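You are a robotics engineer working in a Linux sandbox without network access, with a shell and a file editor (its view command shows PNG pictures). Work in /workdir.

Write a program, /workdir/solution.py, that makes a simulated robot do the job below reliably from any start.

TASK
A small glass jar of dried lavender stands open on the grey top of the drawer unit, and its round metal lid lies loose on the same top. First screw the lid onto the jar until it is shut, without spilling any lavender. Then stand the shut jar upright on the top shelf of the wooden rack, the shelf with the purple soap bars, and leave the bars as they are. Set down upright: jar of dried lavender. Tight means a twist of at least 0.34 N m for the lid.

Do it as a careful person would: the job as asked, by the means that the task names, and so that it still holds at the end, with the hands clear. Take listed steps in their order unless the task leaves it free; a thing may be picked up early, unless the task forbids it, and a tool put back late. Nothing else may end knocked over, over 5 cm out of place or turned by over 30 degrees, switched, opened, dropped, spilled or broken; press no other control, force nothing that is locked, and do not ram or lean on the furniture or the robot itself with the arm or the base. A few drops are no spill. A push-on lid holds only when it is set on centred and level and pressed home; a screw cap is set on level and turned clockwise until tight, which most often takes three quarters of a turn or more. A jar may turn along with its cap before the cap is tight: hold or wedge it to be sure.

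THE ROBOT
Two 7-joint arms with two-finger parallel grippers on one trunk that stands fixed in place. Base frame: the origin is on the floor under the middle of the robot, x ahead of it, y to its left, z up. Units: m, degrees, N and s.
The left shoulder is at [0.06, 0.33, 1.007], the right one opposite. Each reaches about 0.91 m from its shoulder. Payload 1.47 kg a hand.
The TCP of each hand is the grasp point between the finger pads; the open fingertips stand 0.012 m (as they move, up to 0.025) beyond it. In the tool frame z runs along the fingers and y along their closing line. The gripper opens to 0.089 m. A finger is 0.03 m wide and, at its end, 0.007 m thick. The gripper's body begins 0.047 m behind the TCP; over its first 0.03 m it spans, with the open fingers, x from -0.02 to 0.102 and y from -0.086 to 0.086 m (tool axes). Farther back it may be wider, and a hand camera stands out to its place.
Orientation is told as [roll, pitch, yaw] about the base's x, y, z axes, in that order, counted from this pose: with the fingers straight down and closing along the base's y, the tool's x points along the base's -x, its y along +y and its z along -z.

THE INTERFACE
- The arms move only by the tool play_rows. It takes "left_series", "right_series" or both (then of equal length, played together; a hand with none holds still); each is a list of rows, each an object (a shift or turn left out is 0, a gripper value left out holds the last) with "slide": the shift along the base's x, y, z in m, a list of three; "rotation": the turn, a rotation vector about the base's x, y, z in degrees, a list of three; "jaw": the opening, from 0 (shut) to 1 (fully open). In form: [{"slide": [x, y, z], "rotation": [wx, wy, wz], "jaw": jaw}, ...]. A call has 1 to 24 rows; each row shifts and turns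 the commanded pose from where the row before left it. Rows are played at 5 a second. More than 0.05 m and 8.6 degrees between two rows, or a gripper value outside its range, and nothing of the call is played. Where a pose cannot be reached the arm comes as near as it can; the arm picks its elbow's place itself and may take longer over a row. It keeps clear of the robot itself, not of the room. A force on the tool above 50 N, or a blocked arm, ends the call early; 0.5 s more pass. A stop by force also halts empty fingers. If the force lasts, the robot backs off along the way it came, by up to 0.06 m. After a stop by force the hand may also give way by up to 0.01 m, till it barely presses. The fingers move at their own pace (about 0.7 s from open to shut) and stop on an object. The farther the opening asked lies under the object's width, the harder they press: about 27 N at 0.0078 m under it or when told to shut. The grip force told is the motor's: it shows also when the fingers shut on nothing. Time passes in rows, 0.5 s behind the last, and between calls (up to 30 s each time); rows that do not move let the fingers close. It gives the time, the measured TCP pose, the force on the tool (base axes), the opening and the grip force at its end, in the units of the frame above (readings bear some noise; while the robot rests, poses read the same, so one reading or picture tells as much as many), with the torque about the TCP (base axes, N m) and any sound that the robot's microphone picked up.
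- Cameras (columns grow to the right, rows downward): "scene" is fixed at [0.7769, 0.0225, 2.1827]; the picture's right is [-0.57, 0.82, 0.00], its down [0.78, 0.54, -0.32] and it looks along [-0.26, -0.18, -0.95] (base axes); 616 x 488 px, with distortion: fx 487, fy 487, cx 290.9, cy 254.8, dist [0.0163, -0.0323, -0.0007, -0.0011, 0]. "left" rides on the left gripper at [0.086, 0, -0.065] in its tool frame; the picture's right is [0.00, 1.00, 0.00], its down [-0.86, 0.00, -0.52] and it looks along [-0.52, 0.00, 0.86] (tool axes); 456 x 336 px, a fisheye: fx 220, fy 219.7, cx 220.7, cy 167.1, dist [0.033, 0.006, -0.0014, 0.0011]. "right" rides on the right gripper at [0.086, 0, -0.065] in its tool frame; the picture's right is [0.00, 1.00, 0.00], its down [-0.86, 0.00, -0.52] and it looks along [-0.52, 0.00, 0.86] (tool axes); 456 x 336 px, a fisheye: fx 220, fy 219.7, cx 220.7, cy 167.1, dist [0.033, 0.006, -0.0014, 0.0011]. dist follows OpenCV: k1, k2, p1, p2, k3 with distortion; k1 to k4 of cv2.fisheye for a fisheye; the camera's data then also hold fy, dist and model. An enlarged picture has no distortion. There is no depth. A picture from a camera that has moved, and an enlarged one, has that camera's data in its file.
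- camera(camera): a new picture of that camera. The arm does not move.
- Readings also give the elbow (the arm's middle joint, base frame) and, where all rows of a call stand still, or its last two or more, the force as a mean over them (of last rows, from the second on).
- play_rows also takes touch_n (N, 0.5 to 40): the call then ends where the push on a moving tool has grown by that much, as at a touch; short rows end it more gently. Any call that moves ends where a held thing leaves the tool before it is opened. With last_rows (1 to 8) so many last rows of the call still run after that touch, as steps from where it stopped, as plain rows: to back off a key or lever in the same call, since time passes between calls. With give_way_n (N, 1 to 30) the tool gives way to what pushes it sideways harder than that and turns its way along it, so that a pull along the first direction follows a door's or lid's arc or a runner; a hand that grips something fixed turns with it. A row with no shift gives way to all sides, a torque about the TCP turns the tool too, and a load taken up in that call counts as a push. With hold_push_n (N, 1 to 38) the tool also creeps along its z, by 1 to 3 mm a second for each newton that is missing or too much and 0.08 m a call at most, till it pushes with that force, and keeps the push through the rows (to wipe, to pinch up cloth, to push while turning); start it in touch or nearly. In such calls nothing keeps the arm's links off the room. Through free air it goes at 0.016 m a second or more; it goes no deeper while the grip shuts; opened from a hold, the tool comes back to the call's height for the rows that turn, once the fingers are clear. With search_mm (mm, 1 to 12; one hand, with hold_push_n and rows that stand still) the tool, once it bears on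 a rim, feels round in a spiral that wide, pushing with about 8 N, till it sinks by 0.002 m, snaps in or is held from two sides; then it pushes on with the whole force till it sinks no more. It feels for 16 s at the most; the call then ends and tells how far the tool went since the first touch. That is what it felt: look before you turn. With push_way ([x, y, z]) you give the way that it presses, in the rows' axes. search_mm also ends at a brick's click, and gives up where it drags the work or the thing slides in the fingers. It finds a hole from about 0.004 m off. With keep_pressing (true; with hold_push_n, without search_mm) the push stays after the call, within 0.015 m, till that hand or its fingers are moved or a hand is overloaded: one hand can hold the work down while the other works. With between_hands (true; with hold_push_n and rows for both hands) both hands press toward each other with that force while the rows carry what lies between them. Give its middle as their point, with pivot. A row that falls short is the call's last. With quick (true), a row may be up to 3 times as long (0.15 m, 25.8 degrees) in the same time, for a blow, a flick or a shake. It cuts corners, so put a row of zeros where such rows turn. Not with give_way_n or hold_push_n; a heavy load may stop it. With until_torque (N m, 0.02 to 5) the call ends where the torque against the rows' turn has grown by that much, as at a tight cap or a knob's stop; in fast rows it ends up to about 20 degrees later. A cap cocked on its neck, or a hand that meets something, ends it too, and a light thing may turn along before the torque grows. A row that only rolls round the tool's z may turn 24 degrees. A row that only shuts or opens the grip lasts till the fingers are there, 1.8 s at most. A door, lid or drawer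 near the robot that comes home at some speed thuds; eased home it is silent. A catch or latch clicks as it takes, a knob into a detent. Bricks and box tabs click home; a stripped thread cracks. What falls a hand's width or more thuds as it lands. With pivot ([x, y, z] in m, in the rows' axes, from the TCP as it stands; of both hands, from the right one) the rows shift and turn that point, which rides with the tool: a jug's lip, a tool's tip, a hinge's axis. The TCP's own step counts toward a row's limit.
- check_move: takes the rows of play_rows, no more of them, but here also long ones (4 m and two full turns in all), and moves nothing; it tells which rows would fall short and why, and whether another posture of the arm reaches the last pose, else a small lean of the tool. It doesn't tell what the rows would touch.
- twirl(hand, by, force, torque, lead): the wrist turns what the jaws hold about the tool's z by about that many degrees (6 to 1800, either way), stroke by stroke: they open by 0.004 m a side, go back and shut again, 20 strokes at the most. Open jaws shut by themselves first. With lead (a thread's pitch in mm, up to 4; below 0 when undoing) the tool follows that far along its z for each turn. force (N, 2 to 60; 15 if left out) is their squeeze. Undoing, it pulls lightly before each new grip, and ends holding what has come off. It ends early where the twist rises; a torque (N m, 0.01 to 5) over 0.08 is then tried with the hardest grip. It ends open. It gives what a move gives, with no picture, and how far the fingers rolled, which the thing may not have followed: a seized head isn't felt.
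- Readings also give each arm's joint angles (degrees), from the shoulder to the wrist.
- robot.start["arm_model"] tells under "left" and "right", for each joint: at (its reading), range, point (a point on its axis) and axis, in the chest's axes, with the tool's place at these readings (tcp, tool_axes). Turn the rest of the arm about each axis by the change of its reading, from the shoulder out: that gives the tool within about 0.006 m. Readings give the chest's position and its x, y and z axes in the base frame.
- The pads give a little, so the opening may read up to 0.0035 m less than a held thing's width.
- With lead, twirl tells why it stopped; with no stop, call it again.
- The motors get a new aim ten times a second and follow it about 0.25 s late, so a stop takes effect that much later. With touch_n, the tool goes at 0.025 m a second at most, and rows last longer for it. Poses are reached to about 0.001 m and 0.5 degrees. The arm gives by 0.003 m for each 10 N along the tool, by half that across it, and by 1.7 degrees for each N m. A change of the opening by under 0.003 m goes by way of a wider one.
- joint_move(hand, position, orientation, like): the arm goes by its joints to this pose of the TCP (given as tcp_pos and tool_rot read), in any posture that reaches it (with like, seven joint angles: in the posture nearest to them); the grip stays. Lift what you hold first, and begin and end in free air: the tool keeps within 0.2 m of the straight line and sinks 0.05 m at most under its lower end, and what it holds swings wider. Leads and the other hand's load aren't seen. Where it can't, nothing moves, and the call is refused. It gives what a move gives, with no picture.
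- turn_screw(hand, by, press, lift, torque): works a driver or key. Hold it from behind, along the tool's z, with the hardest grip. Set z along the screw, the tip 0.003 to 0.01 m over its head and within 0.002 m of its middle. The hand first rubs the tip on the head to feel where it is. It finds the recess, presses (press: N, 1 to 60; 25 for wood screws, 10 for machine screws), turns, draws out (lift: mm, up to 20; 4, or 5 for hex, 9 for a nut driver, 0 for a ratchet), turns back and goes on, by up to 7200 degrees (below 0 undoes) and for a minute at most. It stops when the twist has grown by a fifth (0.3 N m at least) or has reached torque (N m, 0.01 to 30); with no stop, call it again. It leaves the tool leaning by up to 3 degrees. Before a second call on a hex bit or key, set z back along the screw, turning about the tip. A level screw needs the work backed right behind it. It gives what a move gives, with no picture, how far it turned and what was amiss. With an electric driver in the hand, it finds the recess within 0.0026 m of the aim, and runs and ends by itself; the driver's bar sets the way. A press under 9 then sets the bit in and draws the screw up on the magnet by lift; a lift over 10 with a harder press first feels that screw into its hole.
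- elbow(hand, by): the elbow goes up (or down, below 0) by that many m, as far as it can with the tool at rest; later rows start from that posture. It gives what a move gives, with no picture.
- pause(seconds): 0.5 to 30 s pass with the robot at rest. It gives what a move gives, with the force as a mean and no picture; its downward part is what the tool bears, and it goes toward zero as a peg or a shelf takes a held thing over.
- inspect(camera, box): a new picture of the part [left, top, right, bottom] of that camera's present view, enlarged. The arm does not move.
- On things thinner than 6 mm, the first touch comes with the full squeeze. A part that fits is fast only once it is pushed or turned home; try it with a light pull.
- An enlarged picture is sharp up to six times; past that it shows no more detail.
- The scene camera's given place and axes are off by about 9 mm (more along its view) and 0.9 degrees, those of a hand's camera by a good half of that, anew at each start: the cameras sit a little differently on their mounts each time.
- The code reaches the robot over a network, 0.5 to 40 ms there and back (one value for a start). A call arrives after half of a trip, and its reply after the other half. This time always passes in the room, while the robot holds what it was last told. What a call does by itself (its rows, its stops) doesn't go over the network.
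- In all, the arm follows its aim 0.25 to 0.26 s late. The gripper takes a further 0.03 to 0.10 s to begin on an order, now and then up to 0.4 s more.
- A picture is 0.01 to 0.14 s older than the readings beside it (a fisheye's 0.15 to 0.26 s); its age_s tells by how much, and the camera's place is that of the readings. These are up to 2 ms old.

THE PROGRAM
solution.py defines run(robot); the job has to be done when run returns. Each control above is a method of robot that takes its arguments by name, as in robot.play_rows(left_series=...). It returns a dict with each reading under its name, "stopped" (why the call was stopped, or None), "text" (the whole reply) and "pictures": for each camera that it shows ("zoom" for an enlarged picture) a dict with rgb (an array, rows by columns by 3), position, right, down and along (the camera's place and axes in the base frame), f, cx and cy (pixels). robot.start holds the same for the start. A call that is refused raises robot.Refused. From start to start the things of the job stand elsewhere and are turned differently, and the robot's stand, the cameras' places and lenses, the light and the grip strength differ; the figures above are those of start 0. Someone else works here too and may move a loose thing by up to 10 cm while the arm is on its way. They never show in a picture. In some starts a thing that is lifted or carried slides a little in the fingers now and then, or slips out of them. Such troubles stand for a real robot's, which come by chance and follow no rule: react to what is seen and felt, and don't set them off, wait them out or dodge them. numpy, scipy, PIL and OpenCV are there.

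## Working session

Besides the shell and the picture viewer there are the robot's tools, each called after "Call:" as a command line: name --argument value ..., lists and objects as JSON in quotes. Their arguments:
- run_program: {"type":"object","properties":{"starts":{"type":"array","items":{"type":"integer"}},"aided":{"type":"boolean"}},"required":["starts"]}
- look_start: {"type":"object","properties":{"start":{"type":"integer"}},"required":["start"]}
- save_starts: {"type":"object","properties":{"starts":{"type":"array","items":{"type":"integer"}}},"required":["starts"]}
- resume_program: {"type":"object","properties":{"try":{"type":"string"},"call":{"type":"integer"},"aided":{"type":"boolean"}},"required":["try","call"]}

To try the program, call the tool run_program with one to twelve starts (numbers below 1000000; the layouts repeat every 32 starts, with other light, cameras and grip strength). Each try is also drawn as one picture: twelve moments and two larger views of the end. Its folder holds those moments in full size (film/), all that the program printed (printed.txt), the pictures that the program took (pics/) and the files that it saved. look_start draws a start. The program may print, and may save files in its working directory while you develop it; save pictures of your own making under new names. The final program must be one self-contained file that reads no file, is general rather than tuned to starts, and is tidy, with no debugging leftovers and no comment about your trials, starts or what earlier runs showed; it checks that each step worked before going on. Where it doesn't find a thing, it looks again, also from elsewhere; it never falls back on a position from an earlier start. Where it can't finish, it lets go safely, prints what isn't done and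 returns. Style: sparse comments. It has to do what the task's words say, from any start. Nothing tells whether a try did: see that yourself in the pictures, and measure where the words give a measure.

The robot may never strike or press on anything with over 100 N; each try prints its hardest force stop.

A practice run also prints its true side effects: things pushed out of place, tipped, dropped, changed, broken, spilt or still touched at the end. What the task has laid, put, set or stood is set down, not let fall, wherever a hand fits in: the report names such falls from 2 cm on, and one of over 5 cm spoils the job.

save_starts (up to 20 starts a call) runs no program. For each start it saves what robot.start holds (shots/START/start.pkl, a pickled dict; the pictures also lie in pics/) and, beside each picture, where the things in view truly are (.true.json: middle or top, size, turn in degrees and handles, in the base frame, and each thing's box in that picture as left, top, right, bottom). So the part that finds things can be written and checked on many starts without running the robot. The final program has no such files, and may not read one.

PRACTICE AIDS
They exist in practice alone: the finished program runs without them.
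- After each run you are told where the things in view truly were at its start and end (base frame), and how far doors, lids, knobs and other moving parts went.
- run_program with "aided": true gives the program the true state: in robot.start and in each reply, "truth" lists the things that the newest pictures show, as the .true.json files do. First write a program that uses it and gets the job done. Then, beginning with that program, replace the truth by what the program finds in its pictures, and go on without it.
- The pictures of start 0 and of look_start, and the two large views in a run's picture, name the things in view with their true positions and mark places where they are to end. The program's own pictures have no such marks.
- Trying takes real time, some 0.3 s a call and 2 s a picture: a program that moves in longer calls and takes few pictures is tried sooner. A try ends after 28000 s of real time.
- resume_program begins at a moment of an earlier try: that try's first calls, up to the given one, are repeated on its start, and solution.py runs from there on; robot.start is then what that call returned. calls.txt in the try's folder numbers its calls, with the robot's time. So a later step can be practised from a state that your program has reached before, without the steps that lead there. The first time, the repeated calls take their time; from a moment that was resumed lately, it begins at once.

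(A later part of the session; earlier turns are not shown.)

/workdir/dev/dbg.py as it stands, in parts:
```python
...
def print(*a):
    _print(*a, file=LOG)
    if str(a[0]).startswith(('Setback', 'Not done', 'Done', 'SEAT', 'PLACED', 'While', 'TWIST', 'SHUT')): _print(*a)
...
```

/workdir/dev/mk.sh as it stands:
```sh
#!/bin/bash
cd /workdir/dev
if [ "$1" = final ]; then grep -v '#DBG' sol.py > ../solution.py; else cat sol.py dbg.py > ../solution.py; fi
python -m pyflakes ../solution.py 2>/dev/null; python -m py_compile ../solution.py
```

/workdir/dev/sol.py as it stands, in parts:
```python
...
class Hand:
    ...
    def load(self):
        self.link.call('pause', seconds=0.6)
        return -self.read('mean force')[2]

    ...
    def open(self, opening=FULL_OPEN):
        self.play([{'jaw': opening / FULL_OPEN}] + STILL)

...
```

Call:
run_program --starts '[320,321,322,323,324,325,326,327,328,329]'

```text
start 320: the program ran to its end; ended at 225 s after 143 calls; force stops 0; side effects: none; picture: runs/031_start320/film.png
truly, at the start (base frame, m): jar of lavender middle [0.732, 0.11, 0.946], turned -56.0 degrees; top shelf of the curing rack top [0.69, -0.325, 1.25], turned -90.0 degrees; lavender soap bar middle [0.502, -0.36, 1.281], turned -95.0 degrees; lavender soap bar middle [0.573, -0.361, 1.281], turned -90.0 degrees; charcoal swirl soap bar middle [0.506, -0.358, 1.031], turned -91.0 degrees; charcoal swirl soap bar middle [0.5, -0.247, 1.031], turned -92.0 degrees; charcoal swirl soap bar middle [0.58, -0.36, 1.031], turned -85.0 degrees; charcoal swirl soap bar middle [0.572, -0.247, 1.031], turned -84.0 degrees; lavender soap bar middle [0.647, -0.254, 1.281], turned -95.0 degrees; round charcoal soap middle [0.49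, 0.35, 0.912], turned -90.0 degrees; round charcoal soap middle [0.49, 0.266, 0.912], turned -20.0 degrees; charcoal swirl soap bar middle [0.649, -0.254, 1.031], turned -87.0 degrees; round charcoal soap middle [0.57, 0.342, 0.912], turned 50.0 degrees; round charcoal soap middle [0.57, 0.258, 0.912], turned 120.0 degrees; lavender soap bar middle [0.73, -0.36, 1.281], turned -90.0 degrees; lavender soap bar middle [0.726, -0.253, 1.281], turned -93.0 degrees
truly, at the end (base frame, m): jar of lavender middle [0.562, -0.238, 1.296], turned -96.0 degrees; top shelf of the curing rack top [0.69, -0.325, 1.25], turned -90.0 degrees; lid middle [0.562, -0.238, 1.339], turned 26.0 degrees; lavender soap bar middle [0.502, -0.36, 1.281], turned -95.0 degrees; lavender soap bar middle [0.573, -0.361, 1.281], turned -90.0 degrees; lavender soap bar middle [0.647, -0.254, 1.281], turned -95.0 degrees; lavender soap bar middle [0.726, -0.253, 1.281], turned -93.0 degrees; lavender soap bar middle [0.73, -0.36, 1.281], turned -90.0 degrees; lavender soap bar middle [0.795, -0.25, 1.281], turned -88.0 degrees; round charcoal soap middle [0.49, 0.35, 0.912], turned -90.0 degrees; round charcoal soap middle [0.49, 0.266, 0.912], turned -20.0 degrees; lavender soap bar middle [0.81, -0.36, 1.28], turned -90.0 degrees; charcoal swirl soap bar middle [0.5, -0.247, 1.031], turned -92.0 degrees; charcoal swirl soap bar middle [0.572, -0.247, 1.031], turned -84.0 degrees; round charcoal soap middle [0.57, 0.342, 0.912], turned 50.0 degrees; charcoal swirl soap bar middle [0.506, -0.358, 1.031], turned -91.0 degrees
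truly, parts that move: top base unit drawer slides from 0 (shut) to 475 (open) mm: 0 at the start, 0 to 0 on the way, 0 at the end; second base unit drawer slides from 0 (shut) to 475 (open) mm: 0 at the start, 0 to 0 on the way, 0 at the end
Done: the lid is tight and the jar stands on the top shelf.

start 321: the program ran to its end; ended at 415 s after 289 calls; force stops 0; side effects: none; picture: runs/031_start321/film.png
truly, at the start (base frame, m): jar of lavender middle [0.66, 0.133, 0.946], turned 11.0 degrees; top shelf of the curing rack top [0.69, -0.325, 1.25], turned -90.0 degrees; lavender soap bar middle [0.502, -0.36, 1.281], turned -95.0 degrees; lavender soap bar middle [0.573, -0.361, 1.281], turned -90.0 degrees; charcoal swirl soap bar middle [0.506, -0.358, 1.031], turned -91.0 degrees; charcoal swirl soap bar middle [0.5, -0.247, 1.031], turned -92.0 degrees; charcoal swirl soap bar middle [0.58, -0.36, 1.031], turned -85.0 degrees; charcoal swirl soap bar middle [0.572, -0.247, 1.031], turned -84.0 degrees; lavender soap bar middle [0.647, -0.254, 1.281], turned -95.0 degrees; round charcoal soap middle [0.49, 0.343, 0.912], turned -20.0 degrees; round charcoal soap middle [0.49, 0.427, 0.912], turned -90.0 degrees; charcoal swirl soap bar middle [0.649, -0.254, 1.031], turned -87.0 degrees; round charcoal soap middle [0.57, 0.335, 0.912], turned 120.0 degrees; lavender soap bar middle [0.73, -0.36, 1.281], turned -90.0 degrees; round charcoal soap middle [0.57, 0.419, 0.912], turned 50.0 degrees; lavender soap bar middle [0.726, -0.253, 1.281], turned -93.0 degrees
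truly, at the end (base frame, m): jar of lavender middle [0.557, -0.234, 1.296], turned -34.0 degrees; top shelf of the curing rack top [0.69, -0.325, 1.25], turned -90.0 degrees; lid middle [0.557, -0.234, 1.339], turned 31.0 degrees; lavender soap bar middle [0.502, -0.36, 1.281], turned -95.0 degrees; lavender soap bar middle [0.573, -0.361, 1.281], turned -90.0 degrees; lavender soap bar middle [0.647, -0.254, 1.281], turned -95.0 degrees; lavender soap bar middle [0.726, -0.253, 1.281], turned -93.0 degrees; lavender soap bar middle [0.73, -0.36, 1.281], turned -90.0 degrees; lavender soap bar middle [0.795, -0.25, 1.281], turned -88.0 degrees; round charcoal soap middle [0.49, 0.343, 0.912], turned -20.0 degrees; round charcoal soap middle [0.49, 0.427, 0.912], turned -90.0 degrees; charcoal swirl soap bar middle [0.5, -0.247, 1.031], turned -92.0 degrees; lavender soap bar middle [0.81, -0.36, 1.28], turned -90.0 degrees; charcoal swirl soap bar middle [0.572, -0.247, 1.031], turned -84.0 degrees; round charcoal soap middle [0.57, 0.335, 0.912], turned 120.0 degrees; charcoal swirl soap bar middle [0.506, -0.358, 1.031], turned -91.0 degrees
truly, parts that move: top base unit drawer slides from 0 (shut) to 475 (open) mm: 0 at the start, 0 to 0 on the way, 0 at the end; second base unit drawer slides from 0 (shut) to 475 (open) mm: 0 at the start, 0 to 0 on the way, 0 at the end
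Setback: the jar touched something while it was carried.
Setback: the jar touched something while it was carried.
Setback: the right hand has no good hold of the jar.
Setback: the right hand was stopped: stopped in row 12 (right hand): the held thing left the tool; the commanded pose is now the measured one.
Done: the lid is tight and the jar stands on the top shelf.

start 322: the program ran to its end; ended at 390 s after 263 calls; force stops 0; side effects: none; picture: runs/031_start322/film.png
truly, at the start (base frame, m): jar of lavender middle [0.682, 0.088, 0.946], turned 126.0 degrees; top shelf of the curing rack top [0.69, -0.325, 1.25], turned -90.0 degrees; lavender soap bar middle [0.502, -0.36, 1.281], turned -95.0 degrees; lavender soap bar middle [0.573, -0.361, 1.281], turned -90.0 degrees; charcoal swirl soap bar middle [0.506, -0.358, 1.031], turned -91.0 degrees; charcoal swirl soap bar middle [0.5, -0.247, 1.031], turned -92.0 degrees; charcoal swirl soap bar middle [0.58, -0.36, 1.031], turned -85.0 degrees; charcoal swirl soap bar middle [0.572, -0.247, 1.031], turned -84.0 degrees; lavender soap bar middle [0.647, -0.254, 1.281], turned -95.0 degrees; round charcoal soap middle [0.49, 0.36, 0.912], turned -20.0 degrees; round charcoal soap middle [0.49, 0.444, 0.912], turned -90.0 degrees; charcoal swirl soap bar middle [0.649, -0.254, 1.031], turned -87.0 degrees; round charcoal soap middle [0.57, 0.352, 0.912], turned 120.0 degrees; lavender soap bar middle [0.73, -0.36, 1.281], turned -90.0 degrees; lavender soap bar middle [0.726, -0.253, 1.281], turned -93.0 degrees; round charcoal soap middle [0.57, 0.436, 0.912], turned 50.0 degrees
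truly, at the end (base frame, m): jar of lavender middle [0.555, -0.235, 1.296], turned 85.0 degrees; top shelf of the curing rack top [0.69, -0.325, 1.25], turned -90.0 degrees; lid middle [0.555, -0.235, 1.339], turned 35.0 degrees; lavender soap bar middle [0.502, -0.36, 1.281], turned -95.0 degrees; lavender soap bar middle [0.573, -0.361, 1.281], turned -90.0 degrees; lavender soap bar middle [0.647, -0.254, 1.281], turned -95.0 degrees; lavender soap bar middle [0.726, -0.253, 1.281], turned -93.0 degrees; lavender soap bar middle [0.73, -0.36, 1.281], turned -90.0 degrees; round charcoal soap middle [0.49, 0.36, 0.912], turned -20.0 degrees; lavender soap bar middle [0.795, -0.25, 1.281], turned -88.0 degrees; round charcoal soap middle [0.49, 0.444, 0.912], turned -90.0 degrees; charcoal swirl soap bar middle [0.5, -0.247, 1.031], turned -92.0 degrees; lavender soap bar middle [0.81, -0.36, 1.28], turned -90.0 degrees; charcoal swirl soap bar middle [0.572, -0.247, 1.031], turned -84.0 degrees; round charcoal soap middle [0.57, 0.352, 0.912], turned 120.0 degrees; charcoal swirl soap bar middle [0.506, -0.358, 1.031], turned -91.0 degrees
truly, parts that move: top base unit drawer slides from 0 (shut) to 475 (open) mm: 0 at the start, 0 to 0 on the way, 0 at the end; second base unit drawer slides from 0 (shut) to 475 (open) mm: 0 at the start, 0 to 0 on the way, 0 at the end
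Setback: the jar touched something while it was carried.
Setback: the right hand has no good hold of the jar.
Setback: the right hand was stopped: stopped in row 15 (right hand): the held thing left the tool; the commanded pose is now the measured one.
Done: the lid is tight and the jar stands on the top shelf.

start 323: the program ran to its end; ended at 237 s after 167 calls; force stops 0; side effects: none; picture: runs/031_start323/film.png
truly, at the start (base frame, m): jar of lavender middle [0.496, 0.211, 0.946], turned -81.0 degrees; top shelf of the curing rack top [0.74, -0.325, 1.25], turned -90.0 degrees; lavender soap bar middle [0.552, -0.36, 1.281], turned -95.0 degrees; lavender soap bar middle [0.623, -0.361, 1.281], turned -90.0 degrees; charcoal swirl soap bar middle [0.556, -0.358, 1.031], turned -91.0 degrees; charcoal swirl soap bar middle [0.55, -0.247, 1.031], turned -92.0 degrees; charcoal swirl soap bar middle [0.63, -0.36, 1.031], turned -85.0 degrees; charcoal swirl soap bar middle [0.622, -0.247, 1.031], turned -84.0 degrees; lavender soap bar middle [0.697, -0.254, 1.281], turned -95.0 degrees; round charcoal soap middle [0.566, 0.306, 0.912], turned -20.0 degrees; round charcoal soap middle [0.566, 0.39, 0.912], turned -90.0 degrees; charcoal swirl soap bar middle [0.699, -0.254, 1.031], turned -87.0 degrees
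truly, at the end (base frame, m): jar of lavender middle [0.609, -0.234, 1.296], turned -124.0 degrees; top shelf of the curing rack top [0.74, -0.325, 1.25], turned -90.0 degrees; lid middle [0.609, -0.234, 1.339], turned 14.0 degrees; lavender soap bar middle [0.552, -0.36, 1.281], turned -95.0 degrees; lavender soap bar middle [0.623, -0.361, 1.281], turned -90.0 degrees; lavender soap bar middle [0.697, -0.254, 1.281], turned -95.0 degrees; lavender soap bar middle [0.776, -0.253, 1.281], turned -93.0 degrees; lavender soap bar middle [0.78, -0.36, 1.281], turned -90.0 degrees; lavender soap bar middle [0.845, -0.25, 1.281], turned -88.0 degrees; charcoal swirl soap bar middle [0.55, -0.247, 1.031], turned -92.0 degrees; lavender soap bar middle [0.86, -0.36, 1.28], turned -90.0 degrees; round charcoal soap middle [0.566, 0.306, 0.912], turned -20.0 degrees; charcoal swirl soap bar middle [0.622, -0.247, 1.031], turned -84.0 degrees; round charcoal soap middle [0.566, 0.39, 0.912], turned -90.0 degrees; charcoal swirl soap bar middle [0.556, -0.358, 1.031], turned -91.0 degrees; charcoal swirl soap bar middle [0.63, -0.36, 1.031], turned -85.0 degrees
truly, parts that move: top base unit drawer slides from 0 (shut) to 475 (open) mm: 0 at the start, 0 to 0 on the way, 0 at the end; second base unit drawer slides from 0 (shut) to 475 (open) mm: 0 at the start, 0 to 0 on the way, 0 at the end
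Done: the lid is tight and the jar stands on the top shelf.

start 324: the program ran to its end; ended at 224 s after 154 calls; force stops 0; side effects: none; picture: runs/031_start324/film.png
truly, at the start (base frame, m): jar of lavender middle [0.502, 0.199, 0.946], turned 71.0 degrees; top shelf of the curing rack top [0.69, -0.325, 1.25], turned -90.0 degrees; lavender soap bar middle [0.502, -0.36, 1.281], turned -95.0 degrees; lavender soap bar middle [0.573, -0.361, 1.281], turned -90.0 degrees; charcoal swirl soap bar middle [0.506, -0.358, 1.031], turned -91.0 degrees; charcoal swirl soap bar middle [0.5, -0.247, 1.031], turned -92.0 degrees; charcoal swirl soap bar middle [0.58, -0.36, 1.031], turned -85.0 degrees; charcoal swirl soap bar middle [0.572, -0.247, 1.031], turned -84.0 degrees; lavender soap bar middle [0.647, -0.254, 1.281], turned -95.0 degrees; round charcoal soap middle [0.49, 0.352, 0.912], turned -20.0 degrees; round charcoal soap middle [0.49, 0.436, 0.912], turned -90.0 degrees; charcoal swirl soap bar middle [0.649, -0.254, 1.031], turned -87.0 degrees; round charcoal soap middle [0.57, 0.344, 0.912], turned 120.0 degrees; lavender soap bar middle [0.73, -0.36, 1.281], turned -90.0 degrees; lavender soap bar middle [0.726, -0.253, 1.281], turned -93.0 degrees; round charcoal soap middle [0.57, 0.428, 0.912], turned 50.0 degrees
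truly, at the end (base frame, m): jar of lavender middle [0.553, -0.23, 1.296], turned 27.0 degrees; top shelf of the curing rack top [0.69, -0.325, 1.25], turned -90.0 degrees; lid middle [0.553, -0.23, 1.339], turned 34.0 degrees; lavender soap bar middle [0.502, -0.36, 1.281], turned -95.0 degrees; lavender soap bar middle [0.573, -0.361, 1.281], turned -90.0 degrees; lavender soap bar middle [0.647, -0.254, 1.281], turned -95.0 degrees; lavender soap bar middle [0.726, -0.253, 1.281], turned -93.0 degrees; lavender soap bar middle [0.73, -0.36, 1.281], turned -90.0 degrees; round charcoal soap middle [0.49, 0.352, 0.912], turned -20.0 degrees; lavender soap bar middle [0.795, -0.25, 1.281], turned -88.0 degrees; round charcoal soap middle [0.49, 0.436, 0.912], turned -90.0 degrees; charcoal swirl soap bar middle [0.5, -0.247, 1.031], turned -92.0 degrees; lavender soap bar middle [0.81, -0.36, 1.28], turned -90.0 degrees; round charcoal soap middle [0.57, 0.344, 0.912], turned 120.0 degrees; charcoal swirl soap bar middle [0.572, -0.247, 1.031], turned -84.0 degrees; charcoal swirl soap bar middle [0.506, -0.358, 1.031], turned -91.0 degrees
truly, parts that move: top base unit drawer slides from 0 (shut) to 475 (open) mm: 0 at the start, 0 to 0 on the way, 0 at the end; second base unit drawer slides from 0 (shut) to 475 (open) mm: 0 at the start, 0 to 0 on the way, 0 at the end
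Done: the lid is tight and the jar stands on the top shelf.

start 325: the program ran to its end; ended at 260 s after 174 calls; force stops 0; side effects: none; picture: runs/031_start325/film.png
truly, at the start (base frame, m): jar of lavender middle [0.626, 0.233, 0.946], turned -91.0 degrees; top shelf of the curing rack top [0.89, -0.325, 1.25], turned -90.0 degrees; lavender soap bar middle [0.702, -0.36, 1.281], turned -95.0 degrees; charcoal swirl soap bar middle [0.706, -0.358, 1.031], turned -91.0 degrees; charcoal swirl soap bar middle [0.7, -0.247, 1.031], turned -92.0 degrees
truly, at the end (base frame, m): jar of lavender middle [0.757, -0.238, 1.296], turned -127.0 degrees; top shelf of the curing rack top [0.89, -0.325, 1.25], turned -90.0 degrees; lid middle [0.757, -0.238, 1.339], turned 54.0 degrees; lavender soap bar middle [0.702, -0.36, 1.281], turned -95.0 degrees; lavender soap bar middle [0.773, -0.361, 1.281], turned -90.0 degrees; lavender soap bar middle [0.847, -0.254, 1.281], turned -95.0 degrees; lavender soap bar middle [0.926, -0.253, 1.281], turned -93.0 degrees; lavender soap bar middle [0.93, -0.36, 1.281], turned -90.0 degrees; lavender soap bar middle [0.995, -0.25, 1.281], turned -88.0 degrees; charcoal swirl soap bar middle [0.7, -0.247, 1.031], turned -92.0 degrees; lavender soap bar middle [1.01, -0.36, 1.28], turned -90.0 degrees; charcoal swirl soap bar middle [0.772, -0.247, 1.031], turned -84.0 degrees; charcoal swirl soap bar middle [0.78, -0.36, 1.031], turned -85.0 degrees; charcoal swirl soap bar middle [0.849, -0.254, 1.031], turned -87.0 degrees; charcoal swirl soap bar middle [0.93, -0.245, 1.031], turned -90.0 degrees; round charcoal soap middle [0.69, 0.34, 0.912], turned -20.0 degrees
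truly, parts that move: top base unit drawer slides from 0 (shut) to 475 (open) mm: 0 at the start, 0 to 0 on the way, 0 at the end; second base unit drawer slides from 0 (shut) to 475 (open) mm: 0 at the start, 0 to 0 on the way, 0 at the end
Done: the lid is tight and the jar stands on the top shelf.

start 326: the program ran to its end; ended at 502 s after 456 calls; force stops 0; side effects: none; picture: runs/031_start326/film.png
truly, at the start (base frame, m): jar of lavender middle [0.728, 0.07, 0.946], turned -143.0 degrees; top shelf of the curing rack top [0.69, -0.325, 1.25], turned -90.0 degrees; lavender soap bar middle [0.502, -0.36, 1.281], turned -95.0 degrees; lavender soap bar middle [0.573, -0.361, 1.281], turned -90.0 degrees; charcoal swirl soap bar middle [0.506, -0.358, 1.031], turned -91.0 degrees; charcoal swirl soap bar middle [0.5, -0.247, 1.031], turned -92.0 degrees; charcoal swirl soap bar middle [0.58, -0.36, 1.031], turned -85.0 degrees; charcoal swirl soap bar middle [0.572, -0.247, 1.031], turned -84.0 degrees; lavender soap bar middle [0.647, -0.254, 1.281], turned -95.0 degrees; round charcoal soap middle [0.49, 0.363, 0.912], turned -20.0 degrees; round charcoal soap middle [0.49, 0.447, 0.912], turned -90.0 degrees; charcoal swirl soap bar middle [0.649, -0.254, 1.031], turned -87.0 degrees; round charcoal soap middle [0.57, 0.355, 0.912], turned 120.0 degrees; lavender soap bar middle [0.73, -0.36, 1.281], turned -90.0 degrees; lavender soap bar middle [0.726, -0.253, 1.281], turned -93.0 degrees; round charcoal soap middle [0.57, 0.439, 0.912], turned 50.0 degrees
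truly, at the end (base frame, m): jar of lavender middle [0.448, 0.24, 0.946], turned -141.0 degrees; top shelf of the curing rack top [0.69, -0.325, 1.25], turned -90.0 degrees; lavender soap bar middle [0.502, -0.36, 1.281], turned -95.0 degrees; lavender soap bar middle [0.573, -0.361, 1.281], turned -90.0 degrees; charcoal swirl soap bar middle [0.506, -0.358, 1.031], turned -91.0 degrees; charcoal swirl soap bar middle [0.5, -0.247, 1.031], turned -92.0 degrees; charcoal swirl soap bar middle [0.58, -0.36, 1.031], turned -85.0 degrees; charcoal swirl soap bar middle [0.572, -0.247, 1.031], turned -84.0 degrees; round charcoal soap middle [0.49, 0.363, 0.912], turned -20.0 degrees; lavender soap bar middle [0.647, -0.254, 1.281], turned -95.0 degrees; round charcoal soap middle [0.49, 0.447, 0.912], turned -90.0 degrees; round charcoal soap middle [0.57, 0.355, 0.912], turned 120.0 degrees; round charcoal soap middle [0.57, 0.439, 0.912], turned 50.0 degrees; charcoal swirl soap bar middle [0.649, -0.254, 1.031], turned -87.0 degrees; lavender soap bar middle [0.73, -0.36, 1.281], turned -90.0 degrees; lavender soap bar middle [0.726, -0.253, 1.281], turned -93.0 degrees
truly, parts that move: top base unit drawer slides from 0 (shut) to 475 (open) mm: 0 at the start, 0 to 0 on the way, 0 at the end; second base unit drawer slides from 0 (shut) to 475 (open) mm: 0 at the start, 0 to 0 on the way, 0 at the end
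Setback: the left hand was stopped: stopped in row 10 (left hand): the held thing left the tool; the commanded pose is now the measured one.
Setback: the lid does not lie ready to be picked up.
Setback: the lid does not lie ready to be picked up.
Setback: the lid does not lie ready to be picked up.
Setback: the lid does not lie ready to be picked up.
Setback: the lid does not lie ready to be picked up.
Setback: the lid does not lie ready to be picked up.
Setback: the lid does not lie ready to be picked up.
Setback: the lid does not lie ready to be picked up.
Setback: the lid does not lie ready to be picked up.
Setback: the lid does not lie ready to be picked up.
Setback: the lid does not lie ready to be picked up.
Not done: the lid is not screwed tight, and the jar is not on the top shelf.

start 327: the program ran to its end; ended at 272 s after 187 calls; force stops 0; side effects: none; picture: runs/031_start327/film.png
truly, at the start (base frame, m): jar of lavender middle [0.668, 0.167, 0.946], turned -10.0 degrees; top shelf of the curing rack top [0.69, -0.325, 1.25], turned -90.0 degrees; lavender soap bar middle [0.502, -0.36, 1.281], turned -95.0 degrees; lavender soap bar middle [0.573, -0.361, 1.281], turned -90.0 degrees; charcoal swirl soap bar middle [0.506, -0.358, 1.031], turned -91.0 degrees; charcoal swirl soap bar middle [0.5, -0.247, 1.031], turned -92.0 degrees; charcoal swirl soap bar middle [0.58, -0.36, 1.031], turned -85.0 degrees; charcoal swirl soap bar middle [0.572, -0.247, 1.031], turned -84.0 degrees; lavender soap bar middle [0.647, -0.254, 1.281], turned -95.0 degrees; round charcoal soap middle [0.49, 0.353, 0.912], turned -20.0 degrees; round charcoal soap middle [0.49, 0.437, 0.912], turned -90.0 degrees; charcoal swirl soap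 bar middle [0.649, -0.254, 1.031], turned -87.0 degrees; round charcoal soap middle [0.57, 0.345, 0.912], turned 120.0 degrees; lavender soap bar middle [0.73, -0.36, 1.281], turned -90.0 degrees; lavender soap bar middle [0.726, -0.253, 1.281], turned -93.0 degrees; round charcoal soap middle [0.57, 0.429, 0.912], turned 50.0 degrees
truly, at the end (base frame, m): jar of lavender middle [0.559, -0.238, 1.296], turned -60.0 degrees; top shelf of the curing rack top [0.69, -0.325, 1.25], turned -90.0 degrees; lid middle [0.559, -0.238, 1.339], turned 23.0 degrees; lavender soap bar middle [0.502, -0.36, 1.281], turned -95.0 degrees; lavender soap bar middle [0.573, -0.361, 1.281], turned -90.0 degrees; lavender soap bar middle [0.647, -0.254, 1.281], turned -95.0 degrees; lavender soap bar middle [0.726, -0.253, 1.281], turned -93.0 degrees; lavender soap bar middle [0.73, -0.36, 1.281], turned -90.0 degrees; lavender soap bar middle [0.795, -0.25, 1.281], turned -88.0 degrees; round charcoal soap middle [0.49, 0.353, 0.912], turned -20.0 degrees; round charcoal soap middle [0.49, 0.437, 0.912], turned -90.0 degrees; charcoal swirl soap bar middle [0.5, -0.247, 1.031], turned -92.0 degrees; lavender soap bar middle [0.81, -0.36, 1.28], turned -90.0 degrees; charcoal swirl soap bar middle [0.572, -0.247, 1.031], turned -84.0 degrees; round charcoal soap middle [0.57, 0.345, 0.912], turned 120.0 degrees; charcoal swirl soap bar middle [0.506, -0.358, 1.031], turned -91.0 degrees
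truly, parts that move: top base unit drawer slides from 0 (shut) to 475 (open) mm: 0 at the start, 0 to 0 on the way, 0 at the end; second base unit drawer slides from 0 (shut) to 475 (open) mm: 0 at the start, 0 to 0 on the way, 0 at the end
Setback: the right hand was stopped: stopped in row 12 (right hand): the held thing left the tool; the commanded pose is now the measured one.
Done: the lid is tight and the jar stands on the top shelf.

start 328: the program ran to its end; ended at 233 s after 156 calls; force stops 0; side effects: none; picture: runs/031_start328/film.png
truly, at the start (base frame, m): jar of lavender middle [0.669, 0.128, 0.946], turned -108.0 degrees; top shelf of the curing rack top [0.69, -0.325, 1.25], turned -90.0 degrees; lavender soap bar middle [0.502, -0.36, 1.281], turned -95.0 degrees; lavender soap bar middle [0.573, -0.361, 1.281], turned -90.0 degrees; charcoal swirl soap bar middle [0.506, -0.358, 1.031], turned -91.0 degrees; charcoal swirl soap bar middle [0.5, -0.247, 1.031], turned -92.0 degrees; charcoal swirl soap bar middle [0.58, -0.36, 1.031], turned -85.0 degrees; charcoal swirl soap bar middle [0.572, -0.247, 1.031], turned -84.0 degrees; lavender soap bar middle [0.647, -0.254, 1.281], turned -95.0 degrees; round charcoal soap middle [0.49, 0.358, 0.912], turned -20.0 degrees; round charcoal soap middle [0.49, 0.442, 0.912], turned -90.0 degrees; charcoal swirl soap bar middle [0.649, -0.254, 1.031], turned -87.0 degrees; round charcoal soap middle [0.57, 0.35, 0.912], turned 120.0 degrees; lavender soap bar middle [0.73, -0.36, 1.281], turned -90.0 degrees; lavender soap bar middle [0.726, -0.253, 1.281], turned -93.0 degrees; round charcoal soap middle [0.57, 0.434, 0.912], turned 50.0 degrees
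truly, at the end (base frame, m): jar of lavender middle [0.546, -0.232, 1.296], turned -153.0 degrees; top shelf of the curing rack top [0.69, -0.325, 1.25], turned -90.0 degrees; lid middle [0.546, -0.232, 1.339], turned 30.0 degrees; lavender soap bar middle [0.502, -0.36, 1.281], turned -95.0 degrees; lavender soap bar middle [0.573, -0.361, 1.281], turned -90.0 degrees; lavender soap bar middle [0.647, -0.254, 1.281], turned -95.0 degrees; lavender soap bar middle [0.726, -0.253, 1.281], turned -93.0 degrees; lavender soap bar middle [0.73, -0.36, 1.281], turned -90.0 degrees; round charcoal soap middle [0.49, 0.358, 0.912], turned -20.0 degrees; lavender soap bar middle [0.795, -0.25, 1.281], turned -88.0 degrees; round charcoal soap middle [0.49, 0.442, 0.912], turned -90.0 degrees; charcoal swirl soap bar middle [0.5, -0.247, 1.031], turned -92.0 degrees; round charcoal soap middle [0.57, 0.35, 0.912], turned 120.0 degrees; charcoal swirl soap bar middle [0.572, -0.247, 1.031], turned -84.0 degrees; lavender soap bar middle [0.81, -0.36, 1.28], turned -90.0 degrees; charcoal swirl soap bar middle [0.506, -0.358, 1.031], turned -91.0 degrees
truly, parts that move: top base unit drawer slides from 0 (shut) to 475 (open) mm: 0 at the start, 0 to 0 on the way, 0 at the end; second base unit drawer slides from 0 (shut) to 475 (open) mm: 0 at the start, 0 to 0 on the way, 0 at the end
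Done: the lid is tight and the jar stands on the top shelf.

start 329: the program ran to its end; ended at 297 s after 208 calls; force stops 0; side effects: none; picture: runs/031_start329/film.png
truly, at the start (base frame, m): jar of lavender middle [0.451, 0.181, 0.946], turned 88.0 degrees; top shelf of the curing rack top [0.69, -0.325, 1.25], turned -90.0 degrees; lavender soap bar middle [0.502, -0.36, 1.281], turned -95.0 degrees; lavender soap bar middle [0.573, -0.361, 1.281], turned -90.0 degrees; charcoal swirl soap bar middle [0.506, -0.358, 1.031], turned -91.0 degrees; charcoal swirl soap bar middle [0.5, -0.247, 1.031], turned -92.0 degrees; charcoal swirl soap bar middle [0.58, -0.36, 1.031], turned -85.0 degrees; charcoal swirl soap bar middle [0.572, -0.247, 1.031], turned -84.0 degrees; lavender soap bar middle [0.647, -0.254, 1.281], turned -95.0 degrees; round charcoal soap middle [0.49, 0.336, 0.912], turned -20.0 degrees; round charcoal soap middle [0.49, 0.42, 0.912], turned -90.0 degrees; charcoal swirl soap bar middle [0.649, -0.254, 1.031], turned -87.0 degrees; round charcoal soap middle [0.57, 0.328, 0.912], turned 120.0 degrees; lavender soap bar middle [0.73, -0.36, 1.281], turned -90.0 degrees; round charcoal soap middle [0.57, 0.412, 0.912], turned 50.0 degrees; lavender soap bar middle [0.726, -0.253, 1.281], turned -93.0 degrees
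truly, at the end (base frame, m): jar of lavender middle [0.553, -0.235, 1.296], turned 51.0 degrees; top shelf of the curing rack top [0.69, -0.325, 1.25], turned -90.0 degrees; lid middle [0.553, -0.235, 1.339], turned 93.0 degrees; lavender soap bar middle [0.502, -0.36, 1.281], turned -95.0 degrees; lavender soap bar middle [0.573, -0.361, 1.281], turned -90.0 degrees; lavender soap bar middle [0.647, -0.254, 1.281], turned -95.0 degrees; lavender soap bar middle [0.726, -0.253, 1.281], turned -93.0 degrees; lavender soap bar middle [0.73, -0.36, 1.281], turned -90.0 degrees; round charcoal soap middle [0.49, 0.336, 0.912], turned -20.0 degrees; lavender soap bar middle [0.795, -0.25, 1.281], turned -88.0 degrees; round charcoal soap middle [0.49, 0.42, 0.912], turned -90.0 degrees; charcoal swirl soap bar middle [0.5, -0.247, 1.031], turned -92.0 degrees; lavender soap bar middle [0.81, -0.36, 1.28], turned -90.0 degrees; round charcoal soap middle [0.57, 0.328, 0.912], turned 120.0 degrees; charcoal swirl soap bar middle [0.572, -0.247, 1.031], turned -84.0 degrees; charcoal swirl soap bar middle [0.506, -0.358, 1.031], turned -91.0 degrees
truly, parts that move: top base unit drawer slides from 0 (shut) to 475 (open) mm: 0 at the start, 0 to 0 on the way, 0 at the end; second base unit drawer slides from 0 (shut) to 475 (open) mm: 0 at the start, 0 to 0 on the way, 0 at the end
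Setback: the lid did not sit down on the neck.
Done: the lid is tight and the jar stands on the top shelf.
```

View /workdir/runs/031_start326/film.png

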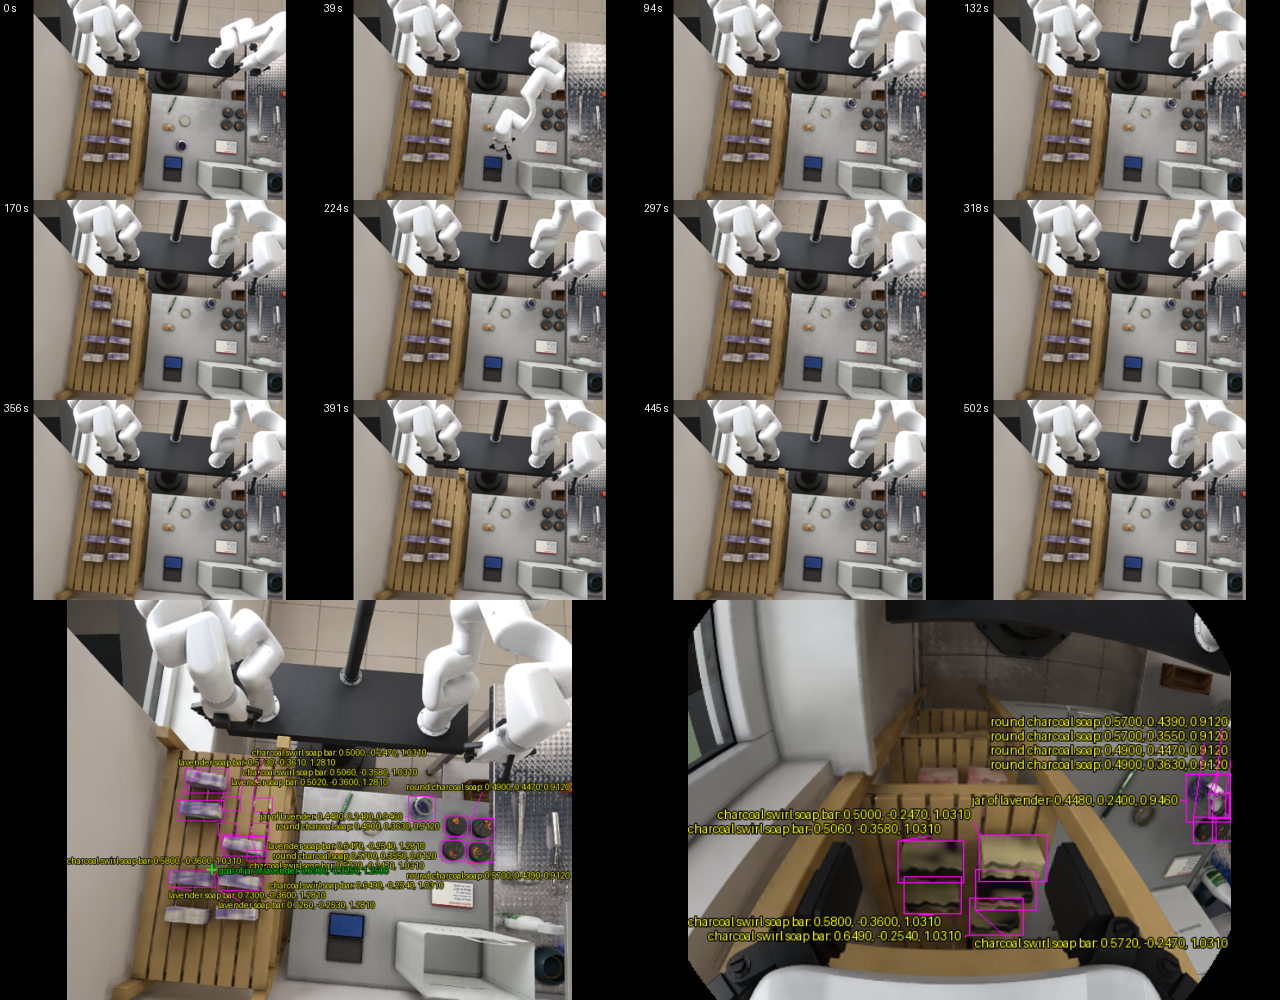

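```bash
cd /workdir/runs/031_start326; ls; head -90 calls.txt | cut -c1-200; ls pics | head -70 | tr '\n' ' '
```

```text
calls.txt
film
film.png
pics
printed.txt
solution.py
1 2.4 s joint_move
2 4.8 s joint_move
3 4.8 s camera
4 8.4 s play_rows
5 8.4 s camera
6 10.0 s play_rows
7 10.0 s camera
8 10.1 s inspect
9 12.2 s play_rows
10 12.2 s camera
11 12.3 s inspect
12 15.7 s play_rows
13 15.7 s camera
14 15.8 s inspect
15 17.9 s play_rows
16 17.9 s camera
17 18.0 s inspect
18 20.3 s play_rows
19 20.3 s camera
20 21.8 s play_rows
21 21.8 s camera
22 21.9 s inspect
23 23.4 s play_rows
24 27.1 s play_rows
25 27.1 s camera
26 32.2 s play_rows
27 36.0 s play_rows
28 37.1 s play_rows
29 38.6 s play_rows
30 39.9 s play_rows
31 46.0 s play_rows
32 54.9 s play_rows
33 56.2 s play_rows
34 57.7 s play_rows
35 59.6 s play_rows
36 61.7 s play_rows
37 61.8 s camera
38 61.8 s inspect
39 62.9 s play_rows
40 65.2 s play_rows
41 65.2 s camera
42 65.3 s inspect
43 66.4 s play_rows
44 68.7 s play_rows
45 68.7 s camera
46 68.8 s inspect
47 72.9 s play_rows
48 72.9 s camera
49 73.0 s inspect
50 74.2 s play_rows
51 75.7 s play_rows
52 81.0 s play_rows
53 81.7 s play_rows
54 83.2 s play_rows
55 86.3 s play_rows
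56 87.6 s play_rows
57 89.3 s play_rows
58 90.8 s play_rows
59 94.1 s play_rows
60 94.1 s camera
61 94.6 s camera
62 97.4 s play_rows
63 97.4 s camera
64 99.8 s play_rows
65 99.8 s camera
66 101.5 s play_rows
67 101.5 s camera
68 101.5 s inspect
69 102.7 s play_rows
70 104.8 s play_rows
71 104.8 s camera
72 106.6 s play_rows
73 106.6 s camera
74 106.6 s inspect
75 108.2 s play_rows
76 110.3 s play_rows
77 110.3 s camera
78 113.2 s play_rows
79 113.2 s camera
80 113.2 s inspect
81 114.4 s play_rows
82 116.7 s play_rows
83 116.7 s camera
84 116.7 s inspect
85 119.1 s play_rows
86 119.1 s camera
87 119.1 s inspect
88 120.2 s play_rows
89 124.4 s play_rows
90 124.4 s camera
000_left.json 000_left.png 000_right.json 000_right.png 000_scene.json 000_scene.png 003_scene.json 003_scene.png 005_left.json 005_left.png 008_left.json 008_left.png 009_zoom.json 009_zoom.png 011_left.json 011_left.png 012_zoom.json 012_zoom.png 015_left.json 015_left.png 016_zoom.json 016_zoom.png 018_left.json 018_left.png 019_zoom.json 019_zoom.png 021_left.json 021_left.png 024_left.json 024_left.png 025_zoom.json 025_zoom.png 029_scene.json 029_scene.png 046_left.json 046_left.png 047_zoom.json 047_zoom.png 050_left.json 050_left.png 051_zoom.json 051_zoom.png 055_left.json 055_left.png 056_zoom.json 056_zoom.png 058_left.json 058_left.png 059_zoom.json 059_zoom.png 074_scene.json 074_scene.png 075_scene.json 075_scene.png 077_left.json 077_left.png 080_left.json 080_left.png 082_left.json 082_left.png 083_zoom.json 083_zoom.png 086_left.json 086_left.png 089_left.json 089_left.png 090_zoom.json 090_zoom.png 093_scene.json 093_scene.png 
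```

```bash
cd /workdir/runs/031_start326; python -c "
from PIL import Image
import json
ims=[Image.open('pics/'+n).convert('RGB') for n in ['058_left.png','059_zoom.png','082_left.png','083_zoom.png']]
ims=[i.resize((int(i.width*400/i.height),400)) for i in ims]
W=ims[0].width+ims[1].width
o=Image.new('RGB',(W,800))
o.paste(ims[0],(0,0));o.paste(ims[1],(ims[0].width,0));o.paste(ims[2],(0,400));o.paste(ims[3],(ims[0].width,400))
o.save('/workdir/dev/t.png')
for n in ['058_left','082_left']: print(json.load(open('pics/'+n+'.json'))['position'])
"; for s in 321 322 327 329; do echo == $s; cat ../031_start$s/printed.txt | head; done
```

```text
[0.5744, 0.0852, 1.092]
[0.5182, 0.0898, 1.0929]
== 321
Setback: the jar touched something while it was carried.
Setback: the jar touched something while it was carried.
Setback: the right hand has no good hold of the jar.
Setback: the right hand was stopped: stopped in row 12 (right hand): the held thing left the tool; the commanded pose is now the measured one.
Done: the lid is tight and the jar stands on the top shelf.
== 322
Setback: the jar touched something while it was carried.
Setback: the right hand has no good hold of the jar.
Setback: the right hand was stopped: stopped in row 15 (right hand): the held thing left the tool; the commanded pose is now the measured one.
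Done: the lid is tight and the jar stands on the top shelf.
== 327
Setback: the right hand was stopped: stopped in row 12 (right hand): the held thing left the tool; the commanded pose is now the measured one.
Done: the lid is tight and the jar stands on the top shelf.
== 329
Setback: the lid did not sit down on the neck.
Done: the lid is tight and the jar stands on the top shelf.
```

View /workdir/dev/t.png

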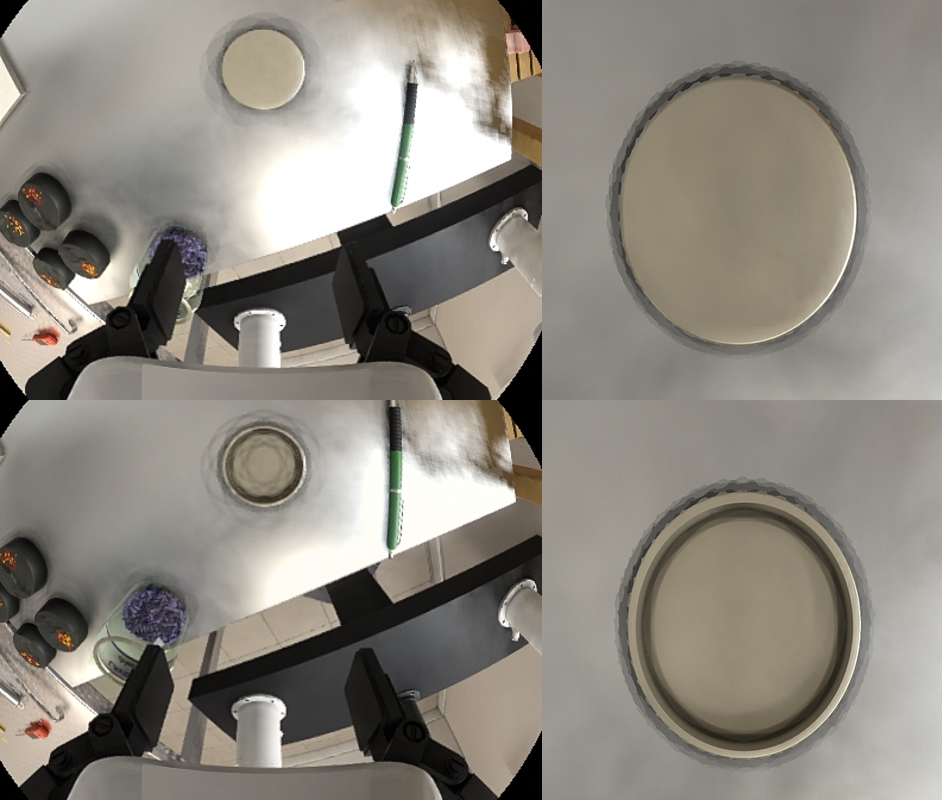

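```bash
cd /workdir/dev; cp ../solution.py final_v4.py; ./mk.sh
```

```text
(no output)
```

Call:
run_program --starts '[321,322,329]' --aided true

```text
start 321: the program ran to its end; ended at 237 s after 166 calls; force stops 0; side effects: none; picture: runs/032_start321/film.png
truly, at the start (base frame, m): jar of lavender middle [0.66, 0.133, 0.946], turned 11.0 degrees; top shelf of the curing rack top [0.69, -0.325, 1.25], turned -90.0 degrees; lavender soap bar middle [0.502, -0.36, 1.281], turned -95.0 degrees; lavender soap bar middle [0.573, -0.361, 1.281], turned -90.0 degrees; charcoal swirl soap bar middle [0.506, -0.358, 1.031], turned -91.0 degrees; charcoal swirl soap bar middle [0.5, -0.247, 1.031], turned -92.0 degrees; charcoal swirl soap bar middle [0.58, -0.36, 1.031], turned -85.0 degrees; charcoal swirl soap bar middle [0.572, -0.247, 1.031], turned -84.0 degrees; lavender soap bar middle [0.647, -0.254, 1.281], turned -95.0 degrees; round charcoal soap middle [0.49, 0.343, 0.912], turned -20.0 degrees; round charcoal soap middle [0.49, 0.427, 0.912], turned -90.0 degrees; charcoal swirl soap bar middle [0.649, -0.254, 1.031], turned -87.0 degrees; round charcoal soap middle [0.57, 0.335, 0.912], turned 120.0 degrees; lavender soap bar middle [0.73, -0.36, 1.281], turned -90.0 degrees; round charcoal soap middle [0.57, 0.419, 0.912], turned 50.0 degrees; lavender soap bar middle [0.726, -0.253, 1.281], turned -93.0 degrees
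truly, at the end (base frame, m): jar of lavender middle [0.558, -0.233, 1.296], turned -34.0 degrees; top shelf of the curing rack top [0.69, -0.325, 1.25], turned -90.0 degrees; lid middle [0.558, -0.233, 1.339], turned 34.0 degrees; lavender soap bar middle [0.502, -0.36, 1.281], turned -95.0 degrees; lavender soap bar middle [0.573, -0.361, 1.281], turned -90.0 degrees; lavender soap bar middle [0.647, -0.254, 1.281], turned -95.0 degrees; lavender soap bar middle [0.726, -0.253, 1.281], turned -93.0 degrees; lavender soap bar middle [0.73, -0.36, 1.281], turned -90.0 degrees; lavender soap bar middle [0.795, -0.25, 1.281], turned -88.0 degrees; round charcoal soap middle [0.49, 0.343, 0.912], turned -20.0 degrees; round charcoal soap middle [0.49, 0.427, 0.912], turned -90.0 degrees; charcoal swirl soap bar middle [0.5, -0.247, 1.031], turned -92.0 degrees; lavender soap bar middle [0.81, -0.36, 1.28], turned -90.0 degrees; charcoal swirl soap bar middle [0.572, -0.247, 1.031], turned -84.0 degrees; round charcoal soap middle [0.57, 0.335, 0.912], turned 120.0 degrees; charcoal swirl soap bar middle [0.506, -0.358, 1.031], turned -91.0 degrees
truly, parts that move: top base unit drawer slides from 0 (shut) to 475 (open) mm: 0 at the start, 0 to 0 on the way, 0 at the end; second base unit drawer slides from 0 (shut) to 475 (open) mm: 0 at the start, 0 to 0 on the way, 0 at the end
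SEAT 0 -0.1
SEAT slid -8.6
TWIST 0.55 248
SHUT 0.7
PLACED 0.0003 59
Done: the lid is tight and the jar stands on the top shelf.

start 322: the program ran to its end; ended at 286 s after 195 calls; force stops 0; side effects: none; picture: runs/032_start322/film.png
truly, at the start (base frame, m): jar of lavender middle [0.682, 0.088, 0.946], turned 126.0 degrees; top shelf of the curing rack top [0.69, -0.325, 1.25], turned -90.0 degrees; lavender soap bar middle [0.502, -0.36, 1.281], turned -95.0 degrees; lavender soap bar middle [0.573, -0.361, 1.281], turned -90.0 degrees; charcoal swirl soap bar middle [0.506, -0.358, 1.031], turned -91.0 degrees; charcoal swirl soap bar middle [0.5, -0.247, 1.031], turned -92.0 degrees; charcoal swirl soap bar middle [0.58, -0.36, 1.031], turned -85.0 degrees; charcoal swirl soap bar middle [0.572, -0.247, 1.031], turned -84.0 degrees; lavender soap bar middle [0.647, -0.254, 1.281], turned -95.0 degrees; round charcoal soap middle [0.49, 0.36, 0.912], turned -20.0 degrees; round charcoal soap middle [0.49, 0.444, 0.912], turned -90.0 degrees; charcoal swirl soap bar middle [0.649, -0.254, 1.031], turned -87.0 degrees; round charcoal soap middle [0.57, 0.352, 0.912], turned 120.0 degrees; lavender soap bar middle [0.73, -0.36, 1.281], turned -90.0 degrees; lavender soap bar middle [0.726, -0.253, 1.281], turned -93.0 degrees; round charcoal soap middle [0.57, 0.436, 0.912], turned 50.0 degrees
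truly, at the end (base frame, m): jar of lavender middle [0.557, -0.238, 1.296], turned 86.0 degrees; top shelf of the curing rack top [0.69, -0.325, 1.25], turned -90.0 degrees; lid middle [0.557, -0.238, 1.339], turned 31.0 degrees; lavender soap bar middle [0.502, -0.36, 1.281], turned -95.0 degrees; lavender soap bar middle [0.573, -0.361, 1.281], turned -90.0 degrees; lavender soap bar middle [0.647, -0.254, 1.281], turned -95.0 degrees; lavender soap bar middle [0.726, -0.253, 1.281], turned -93.0 degrees; lavender soap bar middle [0.73, -0.36, 1.281], turned -90.0 degrees; round charcoal soap middle [0.49, 0.36, 0.912], turned -20.0 degrees; lavender soap bar middle [0.795, -0.25, 1.281], turned -88.0 degrees; round charcoal soap middle [0.49, 0.444, 0.912], turned -90.0 degrees; charcoal swirl soap bar middle [0.5, -0.247, 1.031], turned -92.0 degrees; lavender soap bar middle [0.81, -0.36, 1.28], turned -90.0 degrees; round charcoal soap middle [0.57, 0.352, 0.912], turned 120.0 degrees; charcoal swirl soap bar middle [0.572, -0.247, 1.031], turned -84.0 degrees; charcoal swirl soap bar middle [0.506, -0.358, 1.031], turned -91.0 degrees
truly, parts that move: top base unit drawer slides from 0 (shut) to 475 (open) mm: 0 at the start, 0 to 0 on the way, 0 at the end; second base unit drawer slides from 0 (shut) to 475 (open) mm: 0 at the start, 0 to 0 on the way, 0 at the end
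Setback: the jar touched something while it was carried.
SEAT 0 -1.0
SEAT slid -8.8
TWIST 0.54 249
SHUT 2.0
PLACED 0.0176 59
Done: the lid is tight and the jar stands on the top shelf.

start 329: the program ran to its end; ended at 191 s after 137 calls; force stops 0; side effects: none; picture: runs/032_start329/film.png
truly, at the start (base frame, m): jar of lavender middle [0.451, 0.181, 0.946], turned 88.0 degrees; top shelf of the curing rack top [0.69, -0.325, 1.25], turned -90.0 degrees; lavender soap bar middle [0.502, -0.36, 1.281], turned -95.0 degrees; lavender soap bar middle [0.573, -0.361, 1.281], turned -90.0 degrees; charcoal swirl soap bar middle [0.506, -0.358, 1.031], turned -91.0 degrees; charcoal swirl soap bar middle [0.5, -0.247, 1.031], turned -92.0 degrees; charcoal swirl soap bar middle [0.58, -0.36, 1.031], turned -85.0 degrees; charcoal swirl soap bar middle [0.572, -0.247, 1.031], turned -84.0 degrees; lavender soap bar middle [0.647, -0.254, 1.281], turned -95.0 degrees; round charcoal soap middle [0.49, 0.336, 0.912], turned -20.0 degrees; round charcoal soap middle [0.49, 0.42, 0.912], turned -90.0 degrees; charcoal swirl soap bar middle [0.649, -0.254, 1.031], turned -87.0 degrees; round charcoal soap middle [0.57, 0.328, 0.912], turned 120.0 degrees; lavender soap bar middle [0.73, -0.36, 1.281], turned -90.0 degrees; round charcoal soap middle [0.57, 0.412, 0.912], turned 50.0 degrees; lavender soap bar middle [0.726, -0.253, 1.281], turned -93.0 degrees
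truly, at the end (base frame, m): jar of lavender middle [0.549, -0.235, 1.296], turned 47.0 degrees; top shelf of the curing rack top [0.69, -0.325, 1.25], turned -90.0 degrees; lid middle [0.549, -0.235, 1.339], turned 34.0 degrees; lavender soap bar middle [0.502, -0.36, 1.281], turned -95.0 degrees; lavender soap bar middle [0.573, -0.361, 1.281], turned -90.0 degrees; lavender soap bar middle [0.647, -0.254, 1.281], turned -95.0 degrees; lavender soap bar middle [0.726, -0.253, 1.281], turned -93.0 degrees; lavender soap bar middle [0.73, -0.36, 1.281], turned -90.0 degrees; round charcoal soap middle [0.49, 0.336, 0.912], turned -20.0 degrees; lavender soap bar middle [0.795, -0.25, 1.281], turned -88.0 degrees; round charcoal soap middle [0.49, 0.42, 0.912], turned -90.0 degrees; charcoal swirl soap bar middle [0.5, -0.247, 1.031], turned -92.0 degrees; round charcoal soap middle [0.57, 0.328, 0.912], turned 120.0 degrees; lavender soap bar middle [0.81, -0.36, 1.28], turned -90.0 degrees; charcoal swirl soap bar middle [0.572, -0.247, 1.031], turned -84.0 degrees; charcoal swirl soap bar middle [0.506, -0.358, 1.031], turned -91.0 degrees
truly, parts that move: top base unit drawer slides from 0 (shut) to 475 (open) mm: 0 at the start, 0 to 0 on the way, 0 at the end; second base unit drawer slides from 0 (shut) to 475 (open) mm: 0 at the start, 0 to 0 on the way, 0 at the end
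SEAT 0 -10.9
TWIST 0.47 249
SHUT 0.7
PLACED -0.0005 59
Done: the lid is tight and the jar stands on the top shelf.
```

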